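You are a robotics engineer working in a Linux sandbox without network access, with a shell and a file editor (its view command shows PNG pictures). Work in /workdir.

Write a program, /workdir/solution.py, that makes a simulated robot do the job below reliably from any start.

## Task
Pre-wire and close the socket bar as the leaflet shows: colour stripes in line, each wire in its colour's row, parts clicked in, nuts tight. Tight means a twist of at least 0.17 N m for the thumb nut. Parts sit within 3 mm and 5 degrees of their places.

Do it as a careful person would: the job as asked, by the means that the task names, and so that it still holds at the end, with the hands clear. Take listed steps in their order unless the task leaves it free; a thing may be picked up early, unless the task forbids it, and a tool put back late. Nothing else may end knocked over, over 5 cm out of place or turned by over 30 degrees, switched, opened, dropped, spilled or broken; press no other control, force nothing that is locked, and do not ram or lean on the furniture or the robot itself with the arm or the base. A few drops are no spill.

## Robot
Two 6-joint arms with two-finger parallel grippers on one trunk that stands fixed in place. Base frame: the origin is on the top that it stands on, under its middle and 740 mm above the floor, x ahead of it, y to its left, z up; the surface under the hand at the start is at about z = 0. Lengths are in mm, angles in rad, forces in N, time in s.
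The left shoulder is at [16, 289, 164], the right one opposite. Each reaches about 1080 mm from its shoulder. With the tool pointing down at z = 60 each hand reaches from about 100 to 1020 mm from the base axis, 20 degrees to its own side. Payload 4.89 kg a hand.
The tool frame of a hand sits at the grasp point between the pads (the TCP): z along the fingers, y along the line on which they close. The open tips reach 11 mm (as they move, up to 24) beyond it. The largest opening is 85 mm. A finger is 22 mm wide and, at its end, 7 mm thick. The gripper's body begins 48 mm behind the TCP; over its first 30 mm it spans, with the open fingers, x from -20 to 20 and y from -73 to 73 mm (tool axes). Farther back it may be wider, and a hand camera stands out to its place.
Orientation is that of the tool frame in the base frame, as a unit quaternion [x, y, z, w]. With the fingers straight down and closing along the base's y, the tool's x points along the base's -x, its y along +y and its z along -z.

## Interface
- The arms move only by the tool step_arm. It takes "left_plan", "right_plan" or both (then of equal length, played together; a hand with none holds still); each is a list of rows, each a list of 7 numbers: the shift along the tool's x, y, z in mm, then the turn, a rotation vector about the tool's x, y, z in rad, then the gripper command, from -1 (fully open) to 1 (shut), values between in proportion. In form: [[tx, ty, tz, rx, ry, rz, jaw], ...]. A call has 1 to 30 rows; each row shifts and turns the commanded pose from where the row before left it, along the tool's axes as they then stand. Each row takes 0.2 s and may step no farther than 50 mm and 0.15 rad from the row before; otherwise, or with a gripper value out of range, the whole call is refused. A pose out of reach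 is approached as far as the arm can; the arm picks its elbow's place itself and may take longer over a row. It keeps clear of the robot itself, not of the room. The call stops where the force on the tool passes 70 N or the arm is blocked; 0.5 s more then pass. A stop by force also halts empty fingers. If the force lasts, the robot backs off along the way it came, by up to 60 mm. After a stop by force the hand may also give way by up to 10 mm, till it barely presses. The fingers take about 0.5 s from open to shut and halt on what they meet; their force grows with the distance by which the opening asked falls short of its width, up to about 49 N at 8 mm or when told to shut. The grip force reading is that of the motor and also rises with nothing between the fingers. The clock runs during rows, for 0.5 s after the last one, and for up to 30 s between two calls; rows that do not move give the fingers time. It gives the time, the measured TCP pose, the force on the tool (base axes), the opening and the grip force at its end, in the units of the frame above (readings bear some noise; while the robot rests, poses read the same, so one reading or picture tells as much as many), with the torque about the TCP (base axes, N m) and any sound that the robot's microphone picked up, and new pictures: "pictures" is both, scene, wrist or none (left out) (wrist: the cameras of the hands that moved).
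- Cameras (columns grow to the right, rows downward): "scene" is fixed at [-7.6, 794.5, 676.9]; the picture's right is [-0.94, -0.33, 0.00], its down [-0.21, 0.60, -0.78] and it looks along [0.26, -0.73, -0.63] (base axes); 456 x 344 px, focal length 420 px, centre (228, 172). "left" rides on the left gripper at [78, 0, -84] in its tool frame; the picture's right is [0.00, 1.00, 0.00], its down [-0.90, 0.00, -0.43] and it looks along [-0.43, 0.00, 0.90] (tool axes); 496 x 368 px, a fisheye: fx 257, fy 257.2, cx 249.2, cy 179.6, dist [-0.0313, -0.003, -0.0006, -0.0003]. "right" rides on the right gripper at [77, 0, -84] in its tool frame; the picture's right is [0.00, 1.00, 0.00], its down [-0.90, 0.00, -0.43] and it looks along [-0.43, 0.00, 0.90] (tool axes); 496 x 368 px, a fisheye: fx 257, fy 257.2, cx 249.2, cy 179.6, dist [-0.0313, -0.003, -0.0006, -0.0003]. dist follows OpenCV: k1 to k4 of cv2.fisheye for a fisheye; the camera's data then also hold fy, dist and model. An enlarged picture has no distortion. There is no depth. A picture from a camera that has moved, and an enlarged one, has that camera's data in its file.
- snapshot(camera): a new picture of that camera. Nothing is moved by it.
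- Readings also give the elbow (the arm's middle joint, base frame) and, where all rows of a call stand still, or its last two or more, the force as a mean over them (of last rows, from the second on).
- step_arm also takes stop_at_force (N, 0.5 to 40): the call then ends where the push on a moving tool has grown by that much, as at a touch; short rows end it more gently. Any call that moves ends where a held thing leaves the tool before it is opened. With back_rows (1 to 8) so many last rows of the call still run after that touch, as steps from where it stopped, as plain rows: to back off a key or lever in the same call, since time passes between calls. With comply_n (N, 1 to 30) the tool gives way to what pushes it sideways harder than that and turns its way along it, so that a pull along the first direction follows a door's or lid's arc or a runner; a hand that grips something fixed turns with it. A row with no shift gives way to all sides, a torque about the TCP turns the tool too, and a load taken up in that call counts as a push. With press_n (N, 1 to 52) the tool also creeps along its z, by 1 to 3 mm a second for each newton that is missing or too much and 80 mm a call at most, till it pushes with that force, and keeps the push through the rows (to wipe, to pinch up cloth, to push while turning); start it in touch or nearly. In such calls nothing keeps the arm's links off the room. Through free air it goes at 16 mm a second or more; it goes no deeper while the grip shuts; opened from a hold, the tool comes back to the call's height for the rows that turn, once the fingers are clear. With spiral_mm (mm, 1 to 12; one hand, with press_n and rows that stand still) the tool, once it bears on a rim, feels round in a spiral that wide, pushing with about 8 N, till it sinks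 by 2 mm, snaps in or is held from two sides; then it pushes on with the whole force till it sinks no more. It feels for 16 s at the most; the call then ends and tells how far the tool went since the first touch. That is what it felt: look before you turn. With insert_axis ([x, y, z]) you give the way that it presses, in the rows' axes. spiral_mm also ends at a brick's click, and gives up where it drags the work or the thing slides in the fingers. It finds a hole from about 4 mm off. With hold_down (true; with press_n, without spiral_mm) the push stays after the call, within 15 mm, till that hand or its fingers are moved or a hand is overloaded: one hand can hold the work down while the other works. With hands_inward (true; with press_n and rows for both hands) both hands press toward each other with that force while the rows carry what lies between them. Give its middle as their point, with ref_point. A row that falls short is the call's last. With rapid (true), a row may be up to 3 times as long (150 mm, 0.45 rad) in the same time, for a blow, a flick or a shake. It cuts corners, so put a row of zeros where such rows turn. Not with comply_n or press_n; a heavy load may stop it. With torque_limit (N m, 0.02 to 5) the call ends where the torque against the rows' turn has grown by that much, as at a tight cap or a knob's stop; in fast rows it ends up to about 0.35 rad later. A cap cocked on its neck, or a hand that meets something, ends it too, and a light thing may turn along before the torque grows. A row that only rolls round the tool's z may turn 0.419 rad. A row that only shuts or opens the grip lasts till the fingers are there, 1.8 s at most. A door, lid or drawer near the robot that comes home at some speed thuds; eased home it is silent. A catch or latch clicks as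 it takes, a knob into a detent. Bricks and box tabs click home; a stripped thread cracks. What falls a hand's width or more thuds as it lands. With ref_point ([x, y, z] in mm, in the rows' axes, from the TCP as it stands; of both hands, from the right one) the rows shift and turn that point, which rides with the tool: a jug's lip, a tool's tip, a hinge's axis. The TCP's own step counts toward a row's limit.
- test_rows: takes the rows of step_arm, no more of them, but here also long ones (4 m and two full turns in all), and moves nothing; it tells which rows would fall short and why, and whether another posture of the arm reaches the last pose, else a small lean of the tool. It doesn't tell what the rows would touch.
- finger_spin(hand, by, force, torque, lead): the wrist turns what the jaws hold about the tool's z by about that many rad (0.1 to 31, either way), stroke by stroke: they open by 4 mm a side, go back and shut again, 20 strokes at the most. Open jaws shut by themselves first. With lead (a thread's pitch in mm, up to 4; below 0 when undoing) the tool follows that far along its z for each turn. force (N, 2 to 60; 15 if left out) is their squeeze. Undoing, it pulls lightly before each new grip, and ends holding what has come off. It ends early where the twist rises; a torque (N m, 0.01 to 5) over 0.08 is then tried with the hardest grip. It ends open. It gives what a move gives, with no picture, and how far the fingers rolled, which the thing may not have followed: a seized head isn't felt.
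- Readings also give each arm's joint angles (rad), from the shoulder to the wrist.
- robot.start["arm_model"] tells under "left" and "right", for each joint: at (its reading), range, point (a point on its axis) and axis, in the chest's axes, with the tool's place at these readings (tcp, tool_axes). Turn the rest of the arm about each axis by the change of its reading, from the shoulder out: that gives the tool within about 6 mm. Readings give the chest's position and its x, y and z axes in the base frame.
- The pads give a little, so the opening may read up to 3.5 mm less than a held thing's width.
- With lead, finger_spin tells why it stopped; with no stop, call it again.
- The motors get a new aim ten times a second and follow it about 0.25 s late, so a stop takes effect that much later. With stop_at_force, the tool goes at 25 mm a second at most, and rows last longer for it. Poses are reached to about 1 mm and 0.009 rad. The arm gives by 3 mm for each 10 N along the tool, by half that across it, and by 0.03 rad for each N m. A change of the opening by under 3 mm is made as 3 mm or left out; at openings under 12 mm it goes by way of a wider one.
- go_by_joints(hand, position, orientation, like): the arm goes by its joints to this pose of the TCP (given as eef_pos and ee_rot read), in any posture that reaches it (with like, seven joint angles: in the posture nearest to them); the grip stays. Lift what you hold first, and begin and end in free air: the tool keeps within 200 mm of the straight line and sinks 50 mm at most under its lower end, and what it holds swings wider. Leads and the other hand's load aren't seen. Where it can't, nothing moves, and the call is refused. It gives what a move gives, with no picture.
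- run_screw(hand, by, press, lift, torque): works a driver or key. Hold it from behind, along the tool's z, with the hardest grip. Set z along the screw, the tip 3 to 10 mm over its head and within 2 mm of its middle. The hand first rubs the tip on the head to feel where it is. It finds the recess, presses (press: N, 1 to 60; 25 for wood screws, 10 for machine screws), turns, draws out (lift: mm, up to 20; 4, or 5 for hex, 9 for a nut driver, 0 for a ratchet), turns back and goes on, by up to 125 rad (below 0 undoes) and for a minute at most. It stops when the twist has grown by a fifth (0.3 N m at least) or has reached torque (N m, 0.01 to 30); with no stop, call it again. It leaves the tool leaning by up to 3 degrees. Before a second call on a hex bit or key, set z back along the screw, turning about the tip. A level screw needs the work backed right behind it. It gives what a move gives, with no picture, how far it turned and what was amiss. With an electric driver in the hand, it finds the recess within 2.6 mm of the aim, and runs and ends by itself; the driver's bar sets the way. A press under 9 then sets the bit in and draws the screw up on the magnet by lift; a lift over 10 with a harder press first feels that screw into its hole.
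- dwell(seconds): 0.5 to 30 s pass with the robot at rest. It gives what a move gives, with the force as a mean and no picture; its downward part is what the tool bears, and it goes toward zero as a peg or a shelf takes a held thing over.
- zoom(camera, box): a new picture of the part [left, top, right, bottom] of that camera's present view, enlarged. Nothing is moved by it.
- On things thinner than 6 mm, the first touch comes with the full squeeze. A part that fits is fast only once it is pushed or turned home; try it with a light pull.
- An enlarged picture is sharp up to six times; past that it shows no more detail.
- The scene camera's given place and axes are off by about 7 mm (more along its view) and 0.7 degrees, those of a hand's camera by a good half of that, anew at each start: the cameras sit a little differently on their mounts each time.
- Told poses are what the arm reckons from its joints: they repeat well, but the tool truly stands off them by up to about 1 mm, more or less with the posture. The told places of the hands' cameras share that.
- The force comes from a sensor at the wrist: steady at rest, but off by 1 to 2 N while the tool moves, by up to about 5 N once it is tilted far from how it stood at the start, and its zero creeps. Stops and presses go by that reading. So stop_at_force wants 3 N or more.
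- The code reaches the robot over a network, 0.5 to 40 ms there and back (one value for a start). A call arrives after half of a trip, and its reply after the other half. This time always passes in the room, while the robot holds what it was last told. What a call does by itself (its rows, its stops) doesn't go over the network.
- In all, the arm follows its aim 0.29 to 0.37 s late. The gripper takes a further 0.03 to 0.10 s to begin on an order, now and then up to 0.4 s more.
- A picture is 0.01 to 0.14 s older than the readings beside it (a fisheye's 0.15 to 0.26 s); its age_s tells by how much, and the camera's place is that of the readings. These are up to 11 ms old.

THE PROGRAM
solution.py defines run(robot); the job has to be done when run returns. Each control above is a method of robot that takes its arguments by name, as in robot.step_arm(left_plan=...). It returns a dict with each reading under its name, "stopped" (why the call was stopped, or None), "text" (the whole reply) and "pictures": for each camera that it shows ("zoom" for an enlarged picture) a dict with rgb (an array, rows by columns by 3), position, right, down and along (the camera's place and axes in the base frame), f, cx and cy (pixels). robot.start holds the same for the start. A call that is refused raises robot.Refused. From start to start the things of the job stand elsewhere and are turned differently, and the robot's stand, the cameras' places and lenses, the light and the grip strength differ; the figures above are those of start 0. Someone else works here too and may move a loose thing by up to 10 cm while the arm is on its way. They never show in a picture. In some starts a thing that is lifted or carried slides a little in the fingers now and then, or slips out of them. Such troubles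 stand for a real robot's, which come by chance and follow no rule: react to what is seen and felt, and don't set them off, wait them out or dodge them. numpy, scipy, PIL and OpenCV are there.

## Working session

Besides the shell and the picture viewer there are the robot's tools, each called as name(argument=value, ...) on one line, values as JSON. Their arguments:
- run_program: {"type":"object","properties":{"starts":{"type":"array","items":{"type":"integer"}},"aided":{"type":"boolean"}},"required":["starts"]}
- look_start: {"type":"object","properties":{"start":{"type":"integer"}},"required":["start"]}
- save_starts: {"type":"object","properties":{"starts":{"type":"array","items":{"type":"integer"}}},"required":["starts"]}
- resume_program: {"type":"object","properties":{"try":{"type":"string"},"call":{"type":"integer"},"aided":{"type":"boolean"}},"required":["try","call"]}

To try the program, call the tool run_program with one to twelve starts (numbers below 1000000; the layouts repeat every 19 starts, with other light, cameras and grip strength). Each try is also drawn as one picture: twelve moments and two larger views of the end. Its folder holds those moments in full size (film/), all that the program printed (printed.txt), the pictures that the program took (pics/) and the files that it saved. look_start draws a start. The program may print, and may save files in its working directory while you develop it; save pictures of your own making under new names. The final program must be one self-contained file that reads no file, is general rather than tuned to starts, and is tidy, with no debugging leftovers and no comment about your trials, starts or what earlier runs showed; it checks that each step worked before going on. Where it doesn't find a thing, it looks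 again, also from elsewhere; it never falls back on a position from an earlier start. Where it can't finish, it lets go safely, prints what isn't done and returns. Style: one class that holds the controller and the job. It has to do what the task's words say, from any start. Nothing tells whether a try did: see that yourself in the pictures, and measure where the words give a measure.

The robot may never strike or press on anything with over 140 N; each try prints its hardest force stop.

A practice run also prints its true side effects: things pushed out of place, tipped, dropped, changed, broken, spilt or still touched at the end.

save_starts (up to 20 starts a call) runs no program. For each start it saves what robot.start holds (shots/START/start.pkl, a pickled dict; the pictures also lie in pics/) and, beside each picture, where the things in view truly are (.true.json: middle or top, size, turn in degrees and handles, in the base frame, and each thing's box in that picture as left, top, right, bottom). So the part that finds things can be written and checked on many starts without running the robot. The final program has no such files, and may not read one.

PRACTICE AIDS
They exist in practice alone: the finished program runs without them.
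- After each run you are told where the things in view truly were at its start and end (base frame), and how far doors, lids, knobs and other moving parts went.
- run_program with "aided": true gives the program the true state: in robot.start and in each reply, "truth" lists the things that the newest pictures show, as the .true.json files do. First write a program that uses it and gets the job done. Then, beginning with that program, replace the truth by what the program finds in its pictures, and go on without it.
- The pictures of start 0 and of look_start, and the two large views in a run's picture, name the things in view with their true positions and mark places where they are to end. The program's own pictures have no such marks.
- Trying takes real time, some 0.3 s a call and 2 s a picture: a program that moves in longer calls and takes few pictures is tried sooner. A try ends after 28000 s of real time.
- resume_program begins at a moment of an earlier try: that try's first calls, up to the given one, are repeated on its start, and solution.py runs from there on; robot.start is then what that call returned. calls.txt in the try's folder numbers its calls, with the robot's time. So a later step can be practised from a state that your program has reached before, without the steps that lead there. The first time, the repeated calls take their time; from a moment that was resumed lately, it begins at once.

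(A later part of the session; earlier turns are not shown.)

run_program(starts=[284,285,286,287,288,289,290,291,292,293,294,295])

```text
start 284: the program ran to its end; ended at 1310 s after 611 calls; force stops 0; side effects: none; picture: runs/062_start284/film.png
truly, at the start (base frame, mm): back cover middle [376.0, -19.0, 28.0], turned -90.0 degrees; switch module middle [205.0, 284.0, 21.0], turned -60.0 degrees; socket module middle [218.0, 139.0, 21.0], turned 177.0 degrees; socket module middle [335.0, 290.0, 21.0], turned -89.0 degrees; socket module middle [252.0, 394.0, 13.0], turned -85.0 degrees; green link wire middle [280.0, -232.0, 24.0], turned -90.0 degrees; green link wire middle [280.0, -286.0, 24.0], turned -90.0 degrees; green link wire middle [280.0, -340.0, 24.0], turned -90.0 degrees; blue link wire middle [325.0, -232.0, 24.0], turned -90.0 degrees; blue link wire middle [325.0, -286.0, 24.0], turned -90.0 degrees; blue link wire middle [325.0, -340.0, 24.0], turned -90.0 degrees; red link wire middle [235.0, -232.0, 24.0], turned -90.0 degrees; red link wire middle [235.0, -286.0, 24.0], turned -90.0 degrees; red link wire middle [235.0, -340.0, 24.0], turned -90.0 degrees; red tail wire middle [233.0, -380.0, 45.0], turned -90.0 degrees; green tail wire middle [278.0, -380.0, 45.0], turned -90.0 degrees
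truly, at the end (base frame, mm): back cover middle [301.0, -30.0, 41.0], turned -90.0 degrees; switch module middle [300.0, 42.0, 22.0], turned -90.0 degrees; socket module middle [301.0, -102.0, 22.0], turned -90.0 degrees; socket module middle [301.0, -54.0, 22.0], turned -90.0 degrees; socket module middle [301.0, -6.0, 22.0], turned -90.0 degrees; green link wire middle [301.0, -78.0, 41.0], turned -90.0 degrees; green link wire middle [301.0, -30.0, 41.0], turned -90.0 degrees; green link wire middle [300.0, 18.0, 41.0], turned -90.0 degrees; blue link wire middle [316.0, -78.0, 41.0], turned -90.0 degrees; blue link wire middle [316.0, -30.0, 41.0], turned -90.0 degrees; blue link wire middle [315.0, 18.0, 41.0], turned -91.0 degrees; red link wire middle [286.0, -78.0, 41.0], turned -91.0 degrees; red link wire middle [286.0, -30.0, 41.0], turned -91.0 degrees; red link wire middle [285.0, 18.0, 41.0], turned -91.0 degrees; red tail wire middle [285.0, 54.0, 63.0], turned 46.0 degrees; green tail wire middle [300.0, 54.0, 63.0], turned -89.0 degrees
The socket bar is assembled.

start 285: the program ran to its end; ended at 1299 s after 595 calls; force stops 0; side effects: none; picture: runs/062_start285/film.png
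truly, at the start (base frame, mm): back cover middle [469.0, 19.0, 28.0], turned -87.0 degrees; switch module middle [216.0, 264.0, 21.0], turned 23.0 degrees; socket module middle [199.0, 77.0, 21.0], turned 88.0 degrees; socket module middle [324.0, 246.0, 21.0], turned -41.0 degrees; socket module middle [206.0, 388.0, 13.0], turned -147.0 degrees; green link wire middle [280.0, -232.0, 24.0], turned -90.0 degrees; green link wire middle [280.0, -286.0, 24.0], turned -90.0 degrees; green link wire middle [280.0, -340.0, 24.0], turned -90.0 degrees; blue link wire middle [325.0, -232.0, 24.0], turned -90.0 degrees; blue link wire middle [325.0, -286.0, 24.0], turned -90.0 degrees; blue link wire middle [325.0, -340.0, 24.0], turned -90.0 degrees; red link wire middle [235.0, -232.0, 24.0], turned -90.0 degrees; red link wire middle [235.0, -286.0, 24.0], turned -90.0 degrees; red link wire middle [235.0, -340.0, 24.0], turned -90.0 degrees; red tail wire middle [233.0, -380.0, 45.0], turned -90.0 degrees; green tail wire middle [278.0, -380.0, 45.0], turned -90.0 degrees
truly, at the end (base frame, mm): back cover middle [301.0, -30.0, 41.0], turned -90.0 degrees; switch module middle [301.0, 42.0, 22.0], turned -90.0 degrees; socket module middle [301.0, -102.0, 22.0], turned -90.0 degrees; socket module middle [301.0, -54.0, 22.0], turned -90.0 degrees; socket module middle [301.0, -6.0, 22.0], turned -90.0 degrees; green link wire middle [301.0, -78.0, 41.0], turned -90.0 degrees; green link wire middle [301.0, -30.0, 41.0], turned -90.0 degrees; green link wire middle [301.0, 18.0, 41.0], turned -90.0 degrees; blue link wire middle [316.0, -78.0, 41.0], turned -90.0 degrees; blue link wire middle [316.0, -30.0, 41.0], turned -90.0 degrees; blue link wire middle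 [316.0, 18.0, 41.0], turned -90.0 degrees; red link wire middle [286.0, -78.0, 41.0], turned -90.0 degrees; red link wire middle [286.0, -30.0, 41.0], turned -90.0 degrees; red link wire middle [286.0, 18.0, 41.0], turned -90.0 degrees; red tail wire middle [286.0, 54.0, 63.0], turned 45.0 degrees; green tail wire middle [301.0, 54.0, 63.0], turned -89.0 degrees
The socket bar is assembled.

start 286: the program ran to its end; ended at 1067 s after 652 calls; force stops 0; side effects: none; picture: runs/062_start286/film.png
truly, at the start (base frame, mm): back cover middle [440.0, -110.0, 28.0], turned -89.0 degrees; switch module middle [230.0, 13.0, 21.0], turned -180.0 degrees; socket module middle [248.0, 172.0, 21.0], turned -72.0 degrees; socket module middle [141.0, 270.0, 13.0], turned -42.0 degrees; socket module middle [346.0, 49.0, 21.0], turned -171.0 degrees; green link wire middle [280.0, -332.0, 24.0], turned -90.0 degrees; green link wire middle [280.0, -386.0, 24.0], turned -90.0 degrees; green link wire middle [280.0, -440.0, 24.0], turned -90.0 degrees; blue link wire middle [325.0, -332.0, 24.0], turned -90.0 degrees; blue link wire middle [325.0, -386.0, 24.0], turned -90.0 degrees; blue link wire middle [325.0, -440.0, 24.0], turned -90.0 degrees; red link wire middle [235.0, -332.0, 24.0], turned -90.0 degrees; red link wire middle [235.0, -386.0, 24.0], turned -90.0 degrees; red link wire middle [235.0, -440.0, 24.0], turned -90.0 degrees; red tail wire middle [233.0, -480.0, 45.0], turned -90.0 degrees; green tail wire middle [278.0, -480.0, 45.0], turned -90.0 degrees
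truly, at the end (base frame, mm): back cover middle [440.0, -110.0, 28.0], turned -89.0 degrees; switch module middle [299.0, -58.0, 22.0], turned -90.0 degrees; socket module middle [299.0, -154.0, 22.0], turned -90.0 degrees; socket module middle [299.0, -106.0, 22.0], turned -90.0 degrees; socket module middle [299.0, -202.0, 22.0], turned -90.0 degrees; green link wire middle [299.0, -178.0, 41.0], turned -90.0 degrees; green link wire middle [299.0, -130.0, 41.0], turned -90.0 degrees; green link wire middle [299.0, -82.0, 41.0], turned -90.0 degrees; blue link wire middle [314.0, -178.0, 41.0], turned -90.0 degrees; blue link wire middle [314.0, -130.0, 41.0], turned -90.0 degrees; blue link wire middle [314.0, -82.0, 41.0], turned -91.0 degrees; red link wire middle [284.0, -178.0, 41.0], turned -90.0 degrees; red link wire middle [284.0, -130.0, 41.0], turned -90.0 degrees; red link wire middle [284.0, -82.0, 41.0], turned -90.0 degrees; red tail wire middle [233.0, -480.0, 45.0], turned -90.0 degrees; green tail wire middle [277.0, -486.0, 45.0], turned -88.0 degrees
Stopped: no green tail is in sight. Not fitted: green tail, red tail, blue tail, back cover, cable bush, thumb nut, thumb nut

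start 287: the program ran to its end; ended at 99 s after 55 calls; force stops 0; side effects: none; picture: runs/062_start287/film.png
truly, at the start (base frame, mm): back cover middle [390.0, 40.0, 28.0], turned -89.0 degrees; switch module middle [257.0, 221.0, 21.0], turned 0.0 degrees; socket module middle [179.0, 34.0, 21.0], turned -161.0 degrees; socket module middle [184.0, 409.0, 19.0], turned 13.0 degrees; socket module middle [270.0, 342.0, 21.0], turned 55.0 degrees; green link wire middle [231.0, -182.0, 24.0], turned -90.0 degrees; green link wire middle [231.0, -236.0, 24.0], turned -90.0 degrees; green link wire middle [231.0, -290.0, 24.0], turned -90.0 degrees; blue link wire middle [276.0, -182.0, 24.0], turned -90.0 degrees; blue link wire middle [276.0, -236.0, 24.0], turned -90.0 degrees; blue link wire middle [276.0, -290.0, 24.0], turned -90.0 degrees; red link wire middle [186.0, -182.0, 24.0], turned -90.0 degrees; red link wire middle [186.0, -236.0, 24.0], turned -90.0 degrees; red link wire middle [186.0, -290.0, 24.0], turned -90.0 degrees; red tail wire middle [183.0, -330.0, 45.0], turned -90.0 degrees; green tail wire middle [228.0, -331.0, 45.0], turned -90.0 degrees
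truly, at the end (base frame, mm): back cover middle [390.0, 40.0, 28.0], turned -89.0 degrees; switch module middle [257.0, 221.0, 21.0], turned 0.0 degrees; socket module middle [179.0, 34.0, 21.0], turned -161.0 degrees; socket module middle [184.0, 409.0, 19.0], turned 13.0 degrees; socket module middle [270.0, 342.0, 21.0], turned 55.0 degrees; green link wire middle [231.0, -182.0, 24.0], turned -90.0 degrees; green link wire middle [231.0, -236.0, 24.0], turned -90.0 degrees; green link wire middle [231.0, -290.0, 24.0], turned -90.0 degrees; blue link wire middle [276.0, -182.0, 24.0], turned -90.0 degrees; blue link wire middle [276.0, -236.0, 24.0], turned -90.0 degrees; blue link wire middle [276.0, -290.0, 24.0], turned -90.0 degrees; red link wire middle [186.0, -182.0, 24.0], turned -90.0 degrees; red link wire middle [186.0, -236.0, 24.0], turned -90.0 degrees; red link wire middle [186.0, -290.0, 24.0], turned -90.0 degrees; red tail wire middle [183.0, -330.0, 45.0], turned -90.0 degrees; green tail wire middle [228.0, -331.0, 45.0], turned -90.0 degrees
Stopped: the right camera could not be calibrated. Not fitted: switch module, socket module, socket module, socket module, red link, red link, red link, blue link, blue link, blue link, green link, green link, green link, g

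start 288: the program ran to its end; ended at 1415 s after 660 calls; force stops 0; side effects: none; picture: runs/062_start288/film.png
truly, at the start (base frame, mm): back cover middle [390.0, 40.0, 28.0], turned -89.0 degrees; switch module middle [186.0, 212.0, 21.0], turned -144.0 degrees; socket module middle [158.0, 9.0, 21.0], turned 21.0 degrees; socket module middle [298.0, 387.0, 21.0], turned 61.0 degrees; socket module middle [223.0, 414.0, 18.0], turned 168.0 degrees; green link wire middle [230.0, -182.0, 24.0], turned -90.0 degrees; green link wire middle [230.0, -236.0, 24.0], turned -90.0 degrees; green link wire middle [230.0, -290.0, 24.0], turned -90.0 degrees; blue link wire middle [275.0, -182.0, 24.0], turned -90.0 degrees; blue link wire middle [275.0, -236.0, 24.0], turned -90.0 degrees; blue link wire middle [275.0, -290.0, 24.0], turned -90.0 degrees; red link wire middle [185.0, -182.0, 24.0], turned -90.0 degrees; red link wire middle [185.0, -236.0, 24.0], turned -90.0 degrees; red link wire middle [185.0, -290.0, 24.0], turned -90.0 degrees; red tail wire middle [183.0, -330.0, 45.0], turned -90.0 degrees; green tail wire middle [228.0, -330.0, 45.0], turned -90.0 degrees
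truly, at the end (base frame, mm): back cover middle [250.0, 20.0, 41.0], turned -90.0 degrees; switch module middle [250.0, 91.0, 22.0], turned -90.0 degrees; socket module middle [250.0, -5.0, 22.0], turned -90.0 degrees; socket module middle [250.0, 43.0, 22.0], turned -90.0 degrees; green link wire middle [250.0, -29.0, 41.0], turned -90.0 degrees; green link wire middle [250.0, 19.0, 41.0], turned -90.0 degrees; blue link wire middle [265.0, -29.0, 41.0], turned -90.0 degrees; blue link wire middle [265.0, 19.0, 41.0], turned -90.0 degrees; blue link wire middle [265.0, 67.0, 41.0], turned -90.0 degrees; green tail wire middle [250.0, 103.0, 63.0], turned -90.0 degrees; cable bush middle [250.0, 104.0, 65.0], turned 90.0 degrees; thumb nut middle [250.0, 141.0, 69.0], turned 52.0 degrees; thumb nut middle [250.0, -103.0, 69.0], turned -38.0 degrees; socket bar frame middle [250.0, 19.0, 41.0], turned -90.0 degrees
The socket bar is assembled.

start 289: the program ran to its end; ended at 1300 s after 598 calls; force stops 0; side effects: none; picture: runs/062_start289/film.png
truly, at the start (base frame, mm): back cover middle [440.0, 90.0, 28.0], turned -89.0 degrees; switch module middle [201.0, 374.0, 21.0], turned -86.0 degrees; socket module middle [261.0, 284.0, 21.0], turned -143.0 degrees; socket module middle [308.0, 434.0, 21.0], turned -45.0 degrees; socket module middle [336.0, 261.0, 21.0], turned 167.0 degrees; green link wire middle [280.0, -132.0, 24.0], turned -90.0 degrees; green link wire middle [280.0, -186.0, 24.0], turned -90.0 degrees; green link wire middle [280.0, -240.0, 24.0], turned -90.0 degrees; blue link wire middle [325.0, -132.0, 24.0], turned -90.0 degrees; blue link wire middle [325.0, -186.0, 24.0], turned -90.0 degrees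; blue link wire middle [325.0, -240.0, 24.0], turned -90.0 degrees; red link wire middle [235.0, -132.0, 24.0], turned -90.0 degrees; red link wire middle [235.0, -186.0, 24.0], turned -90.0 degrees; red link wire middle [235.0, -240.0, 24.0], turned -90.0 degrees; red tail wire middle [233.0, -280.0, 45.0], turned -90.0 degrees; green tail wire middle [278.0, -280.0, 45.0], turned -90.0 degrees
truly, at the end (base frame, mm): back cover middle [299.0, 72.0, 41.0], turned -90.0 degrees; switch module middle [299.0, 143.0, 22.0], turned -90.0 degrees; socket module middle [300.0, 47.0, 22.0], turned -90.0 degrees; socket module middle [299.0, 95.0, 22.0], turned -90.0 degrees; socket module middle [300.0, -1.0, 22.0], turned -90.0 degrees; green link wire middle [300.0, 23.0, 41.0], turned -90.0 degrees; green link wire middle [300.0, 71.0, 41.0], turned -90.0 degrees; green link wire middle [299.0, 119.0, 41.0], turned -90.0 degrees; blue link wire middle [315.0, 23.0, 41.0], turned -90.0 degrees; blue link wire middle [315.0, 71.0, 41.0], turned -90.0 degrees; blue link wire middle [314.0, 119.0, 41.0], turned -90.0 degrees; red link wire middle [285.0, 23.0, 41.0], turned -90.0 degrees; red link wire middle [285.0, 71.0, 41.0], turned -90.0 degrees; red link wire middle [284.0, 119.0, 41.0], turned -90.0 degrees; red tail wire middle [284.0, 155.0, 63.0], turned -44.0 degrees; green tail wire middle [299.0, 155.0, 63.0], turned -46.0 degrees
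The socket bar is assembled.

start 290: the program ran to its end; ended at 1403 s after 667 calls; force stops 0; side effects: none; picture: runs/062_start290/film.png
truly, at the start (base frame, mm): back cover middle [390.0, 140.0, 28.0], turned -89.0 degrees; switch module middle [200.0, 440.0, 21.0], turned -88.0 degrees; socket module middle [211.0, 340.0, 21.0], turned -57.0 degrees; socket module middle [221.0, 516.0, 18.0], turned 60.0 degrees; socket module middle [304.0, 456.0, 21.0], turned 63.0 degrees; green link wire middle [230.0, -82.0, 24.0], turned -90.0 degrees; green link wire middle [230.0, -136.0, 24.0], turned -90.0 degrees; green link wire middle [230.0, -190.0, 24.0], turned -90.0 degrees; blue link wire middle [275.0, -82.0, 24.0], turned -90.0 degrees; blue link wire middle [275.0, -136.0, 24.0], turned -90.0 degrees; blue link wire middle [275.0, -190.0, 24.0], turned -90.0 degrees; red link wire middle [185.0, -82.0, 24.0], turned -90.0 degrees; red link wire middle [185.0, -136.0, 24.0], turned -90.0 degrees; red link wire middle [185.0, -190.0, 24.0], turned -90.0 degrees; red tail wire middle [183.0, -230.0, 45.0], turned -90.0 degrees; green tail wire middle [228.0, -230.0, 45.0], turned -90.0 degrees
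truly, at the end (base frame, mm): back cover middle [250.0, 120.0, 41.0], turned -90.0 degrees; switch module middle [250.0, 193.0, 22.0], turned -90.0 degrees; socket module middle [251.0, 49.0, 22.0], turned -90.0 degrees; socket module middle [250.0, 145.0, 22.0], turned -89.0 degrees; socket module middle [250.0, 97.0, 22.0], turned -90.0 degrees; green link wire middle [251.0, 73.0, 41.0], turned -90.0 degrees; green link wire middle [250.0, 121.0, 41.0], turned -89.0 degrees; green link wire middle [250.0, 169.0, 41.0], turned -90.0 degrees; blue link wire middle [266.0, 73.0, 41.0], turned -90.0 degrees; blue link wire middle [265.0, 121.0, 41.0], turned -89.0 degrees; blue link wire middle [265.0, 169.0, 41.0], turned -90.0 degrees; red link wire middle [236.0, 72.0, 41.0], turned -90.0 degrees; red link wire middle [235.0, 120.0, 41.0], turned -89.0 degrees; red link wire middle [235.0, 168.0, 41.0], turned -90.0 degrees; red tail wire middle [235.0, 204.0, 63.0], turned 60.0 degrees; green tail wire middle [250.0, 205.0, 63.0], turned -45.0 degrees
The socket bar is assembled.

start 291: the program ran to its end; ended at 1329 s after 618 calls; force stops 0; side effects: none; picture: runs/062_start291/film.png
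truly, at the start (base frame, mm): back cover middle [409.0, -50.0, 28.0], turned -89.0 degrees; switch module middle [241.0, 464.0, 21.0], turned 105.0 degrees; socket module middle [227.0, 216.0, 21.0], turned -4.0 degrees; socket module middle [273.0, 542.0, 13.0], turned -48.0 degrees; socket module middle [335.0, 355.0, 21.0], turned -86.0 degrees; green link wire middle [280.0, -82.0, 24.0], turned -90.0 degrees; green link wire middle [280.0, -136.0, 24.0], turned -90.0 degrees; green link wire middle [280.0, -190.0, 24.0], turned -90.0 degrees; blue link wire middle [325.0, -82.0, 24.0], turned -90.0 degrees; blue link wire middle [325.0, -136.0, 24.0], turned -90.0 degrees; blue link wire middle [325.0, -190.0, 24.0], turned -90.0 degrees; green tail wire middle [278.0, -230.0, 45.0], turned -90.0 degrees; blue tail wire middle [323.0, -230.0, 45.0], turned -90.0 degrees; cable bush middle [475.0, 211.0, 15.0], turned -24.0 degrees; thumb nut middle [488.0, -40.0, 16.0], turned -126.0 degrees; thumb nut middle [395.0, -242.0, 16.0], turned -77.0 degrees
truly, at the end (base frame, mm): back cover middle [299.0, 119.0, 41.0], turned -90.0 degrees; switch module middle [299.0, 191.0, 22.0], turned -90.0 degrees; socket module middle [300.0, 47.0, 22.0], turned -90.0 degrees; socket module middle [300.0, 143.0, 22.0], turned -90.0 degrees; socket module middle [300.0, 95.0, 22.0], turned -90.0 degrees; green link wire middle [300.0, 71.0, 41.0], turned -89.0 degrees; green link wire middle [300.0, 119.0, 41.0], turned -90.0 degrees; green link wire middle [299.0, 167.0, 41.0], turned -90.0 degrees; blue link wire middle [315.0, 71.0, 41.0], turned -90.0 degrees; blue link wire middle [315.0, 119.0, 41.0], turned -90.0 degrees; blue link wire middle [314.0, 167.0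, 41.0], turned -89.0 degrees; cable bush middle [299.0, 203.0, 65.0], turned -90.0 degrees; thumb nut middle [299.0, 241.0, 69.0], turned 125.0 degrees; thumb nut middle [300.0, -3.0, 69.0], turned -67.0 degrees; socket bar frame middle [300.0, 119.0, 41.0], turned -90.0 degrees; socket bar board middle [345.0, 120.0, 9.0], turned -90.0 degrees
The socket bar is assembled.

start 292: the program ran to its end; ended at 1434 s after 687 calls; force stops 0; side effects: none; picture: runs/062_start292/film.png
truly, at the start (base frame, mm): back cover middle [440.0, -10.0, 28.0], turned -89.0 degrees; switch module middle [231.0, 238.0, 21.0], turned -121.0 degrees; socket module middle [234.0, 163.0, 21.0], turned 39.0 degrees; socket module middle [167.0, 372.0, 13.0], turned -167.0 degrees; socket module middle [334.0, 303.0, 21.0], turned 141.0 degrees; green link wire middle [280.0, -232.0, 24.0], turned -90.0 degrees; green link wire middle [280.0, -286.0, 24.0], turned -90.0 degrees; green link wire middle [280.0, -340.0, 24.0], turned -90.0 degrees; blue link wire middle [325.0, -232.0, 24.0], turned -90.0 degrees; blue link wire middle [325.0, -286.0, 24.0], turned -90.0 degrees; blue link wire middle [325.0, -340.0, 24.0], turned -90.0 degrees; red link wire middle [235.0, -232.0, 24.0], turned -90.0 degrees; red link wire middle [235.0, -286.0, 24.0], turned -90.0 degrees; red link wire middle [235.0, -340.0, 24.0], turned -90.0 degrees; red tail wire middle [233.0, -380.0, 45.0], turned -90.0 degrees; green tail wire middle [278.0, -380.0, 45.0], turned -90.0 degrees
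truly, at the end (base frame, mm): back cover middle [301.0, -29.0, 41.0], turned -90.0 degrees; switch module middle [300.0, 43.0, 22.0], turned -90.0 degrees; socket module middle [301.0, -101.0, 22.0], turned -90.0 degrees; socket module middle [301.0, -5.0, 22.0], turned -90.0 degrees; socket module middle [301.0, -53.0, 22.0], turned -90.0 degrees; green link wire middle [301.0, -77.0, 41.0], turned -90.0 degrees; green link wire middle [301.0, -29.0, 41.0], turned -90.0 degrees; green link wire middle [301.0, 19.0, 41.0], turned -90.0 degrees; blue link wire middle [316.0, -77.0, 41.0], turned -90.0 degrees; blue link wire middle [316.0, -29.0, 41.0], turned -90.0 degrees; blue link wire middle [316.0, 19.0, 41.0], turned -90.0 degrees; red link wire middle [286.0, -77.0, 41.0], turned -90.0 degrees; red link wire middle [286.0, -29.0, 41.0], turned -90.0 degrees; red link wire middle [286.0, 19.0, 41.0], turned -90.0 degrees; red tail wire middle [285.0, 55.0, 63.0], turned 46.0 degrees; green tail wire middle [300.0, 55.0, 63.0], turned -60.0 degrees
The socket bar is assembled.

start 293: the program ran to its end; ended at 1302 s after 607 calls; force stops 0; side effects: none; picture: runs/062_start293/film.png
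truly, at the start (base frame, mm): back cover middle [377.0, -3.0, 28.0], turned -88.0 degrees; switch module middle [188.0, 287.0, 21.0], turned -105.0 degrees; socket module middle [169.0, 180.0, 21.0], turned -136.0 degrees; socket module middle [304.0, 363.0, 21.0], turned 90.0 degrees; socket module middle [224.0, 388.0, 21.0], turned 160.0 degrees; green link wire middle [230.0, -182.0, 24.0], turned -90.0 degrees; green link wire middle [230.0, -236.0, 24.0], turned -90.0 degrees; green link wire middle [230.0, -290.0, 24.0], turned -90.0 degrees; blue link wire middle [275.0, -182.0, 24.0], turned -90.0 degrees; blue link wire middle [275.0, -236.0, 24.0], turned -90.0 degrees; blue link wire middle [275.0, -290.0, 24.0], turned -90.0 degrees; red link wire middle [185.0, -182.0, 24.0], turned -90.0 degrees; red link wire middle [185.0, -236.0, 24.0], turned -90.0 degrees; red link wire middle [185.0, -290.0, 24.0], turned -90.0 degrees; red tail wire middle [183.0, -330.0, 45.0], turned -90.0 degrees; green tail wire middle [228.0, -330.0, 45.0], turned -90.0 degrees
truly, at the end (base frame, mm): back cover middle [249.0, 19.0, 41.0], turned -90.0 degrees; switch module middle [249.0, 91.0, 22.0], turned -90.0 degrees; socket module middle [250.0, -53.0, 22.0], turned -90.0 degrees; socket module middle [250.0, -5.0, 22.0], turned -90.0 degrees; socket module middle [250.0, 43.0, 22.0], turned -90.0 degrees; green link wire middle [250.0, -29.0, 41.0], turned -90.0 degrees; green link wire middle [250.0, 19.0, 41.0], turned -90.0 degrees; green link wire middle [250.0, 67.0, 41.0], turned -90.0 degrees; blue link wire middle [265.0, -29.0, 41.0], turned -90.0 degrees; blue link wire middle [265.0, 19.0, 41.0], turned -90.0 degrees; blue link wire middle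 [265.0, 67.0, 41.0], turned -90.0 degrees; red link wire middle [235.0, -29.0, 41.0], turned -90.0 degrees; red link wire middle [235.0, 19.0, 41.0], turned -90.0 degrees; red link wire middle [235.0, 67.0, 41.0], turned -90.0 degrees; red tail wire middle [234.0, 103.0, 63.0], turned 45.0 degrees; green tail wire middle [249.0, 103.0, 63.0], turned -90.0 degrees
The socket bar is assembled.

start 294: the program ran to its end; ended at 1432 s after 653 calls; force stops 0; side effects: none; picture: runs/062_start294/film.png
truly, at the start (base frame, mm): back cover middle [425.0, 113.0, 28.0], turned 86.0 degrees; switch module middle [309.0, 372.0, 21.0], turned 124.0 degrees; socket module middle [217.0, 262.0, 21.0], turned 48.0 degrees; socket module middle [343.0, 461.0, 19.0], turned -99.0 degrees; socket module middle [217.0, 434.0, 21.0], turned 98.0 degrees; green link wire middle [280.0, -132.0, 24.0], turned -90.0 degrees; green link wire middle [280.0, -186.0, 24.0], turned -90.0 degrees; green link wire middle [280.0, -240.0, 24.0], turned -90.0 degrees; blue link wire middle [325.0, -132.0, 24.0], turned -90.0 degrees; blue link wire middle [325.0, -186.0, 24.0], turned -90.0 degrees; blue link wire middle [325.0, -240.0, 24.0], turned -90.0 degrees; red link wire middle [235.0, -132.0, 24.0], turned -90.0 degrees; red link wire middle [235.0, -186.0, 24.0], turned -90.0 degrees; red link wire middle [235.0, -240.0, 24.0], turned -90.0 degrees; red tail wire middle [233.0, -280.0, 45.0], turned -90.0 degrees; green tail wire middle [278.0, -280.0, 45.0], turned -90.0 degrees
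truly, at the end (base frame, mm): back cover middle [301.0, 69.0, 41.0], turned -90.0 degrees; switch module middle [300.0, 142.0, 22.0], turned -90.0 degrees; socket module middle [300.0, -2.0, 22.0], turned -90.0 degrees; socket module middle [300.0, 94.0, 22.0], turned -90.0 degrees; socket module middle [300.0, 46.0, 22.0], turned -90.0 degrees; green link wire middle [300.0, 22.0, 41.0], turned -90.0 degrees; green link wire middle [300.0, 70.0, 41.0], turned -90.0 degrees; green link wire middle [300.0, 118.0, 41.0], turned -90.0 degrees; blue link wire middle [315.0, 22.0, 41.0], turned -89.0 degrees; blue link wire middle [315.0, 70.0, 41.0], turned -90.0 degrees; blue link wire middle [315.0, 118.0, 41.0], turned -90.0 degrees; red link wire middle [285.0, 22.0, 41.0], turned -90.0 degrees; red link wire middle [285.0, 70.0, 41.0], turned -90.0 degrees; blue tail wire middle [315.0, 154.0, 63.0], turned -46.0 degrees; cable bush middle [300.0, 153.0, 65.0], turned -91.0 degrees; thumb nut middle [300.0, 192.0, 69.0], turned 123.0 degrees
The socket bar is assembled.

start 295: the program ran to its end; ended at 1302 s after 609 calls; force stops 0; side effects: none; picture: runs/062_start295/film.png
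truly, at the start (base frame, mm): back cover middle [425.0, 206.0, 28.0], turned -91.0 degrees; switch module middle [207.0, 235.0, 21.0], turned -13.0 degrees; socket module middle [210.0, 34.0, 21.0], turned 128.0 degrees; socket module middle [289.0, 460.0, 19.0], turned 88.0 degrees; socket module middle [327.0, 298.0, 21.0], turned -162.0 degrees; green link wire middle [280.0, -132.0, 24.0], turned -90.0 degrees; green link wire middle [280.0, -186.0, 24.0], turned -90.0 degrees; green link wire middle [280.0, -240.0, 24.0], turned -90.0 degrees; blue link wire middle [325.0, -132.0, 24.0], turned -90.0 degrees; blue link wire middle [325.0, -186.0, 24.0], turned -90.0 degrees; blue link wire middle [325.0, -240.0, 24.0], turned -90.0 degrees; red link wire middle [235.0, -132.0, 24.0], turned -90.0 degrees; red link wire middle [235.0, -186.0, 24.0], turned -90.0 degrees; red link wire middle [235.0, -240.0, 24.0], turned -90.0 degrees; red tail wire middle [233.0, -280.0, 45.0], turned -90.0 degrees; green tail wire middle [278.0, -280.0, 45.0], turned -90.0 degrees
truly, at the end (base frame, mm): back cover middle [300.0, 70.0, 41.0], turned -89.0 degrees; switch module middle [300.0, 142.0, 22.0], turned -90.0 degrees; socket module middle [301.0, -2.0, 22.0], turned -90.0 degrees; socket module middle [300.0, 94.0, 22.0], turned -90.0 degrees; socket module middle [300.0, 46.0, 22.0], turned -90.0 degrees; green link wire middle [300.0, 22.0, 41.0], turned -90.0 degrees; green link wire middle [300.0, 70.0, 41.0], turned -90.0 degrees; green link wire middle [300.0, 118.0, 41.0], turned -89.0 degrees; blue link wire middle [315.0, 22.0, 41.0], turned -90.0 degrees; blue link wire middle [315.0, 70.0, 41.0], turned -90.0 degrees; blue link wire middle [315.0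, 118.0, 41.0], turned -90.0 degrees; red link wire middle [285.0, 21.0, 41.0], turned -89.0 degrees; red link wire middle [285.0, 69.0, 41.0], turned -90.0 degrees; red link wire middle [285.0, 117.0, 41.0], turned -90.0 degrees; red tail wire middle [285.0, 153.0, 63.0], turned -44.0 degrees; green tail wire middle [300.0, 154.0, 63.0], turned -90.0 degrees
The socket bar is assembled.
```

```bash
cd /workdir && ls runs | tail -30 && grep -c NONE /tmp/s3.txt; wc -l /tmp/s3.txt; pgrep -f syn.py
```

```text
059_start267
059_start268
059_start269
059_start270
059_start271
060_start272
060_start273
060_start274
060_start275
060_start276
060_start277
060_start278
060_start279
060_start280
060_start281
060_start282
060_start283
061_start0
062_start284
062_start285
062_start286
062_start287
062_start288
062_start289
062_start290
062_start291
062_start292
062_start293
062_start294
062_start295
0
87 /tmp/s3.txt
10139
```

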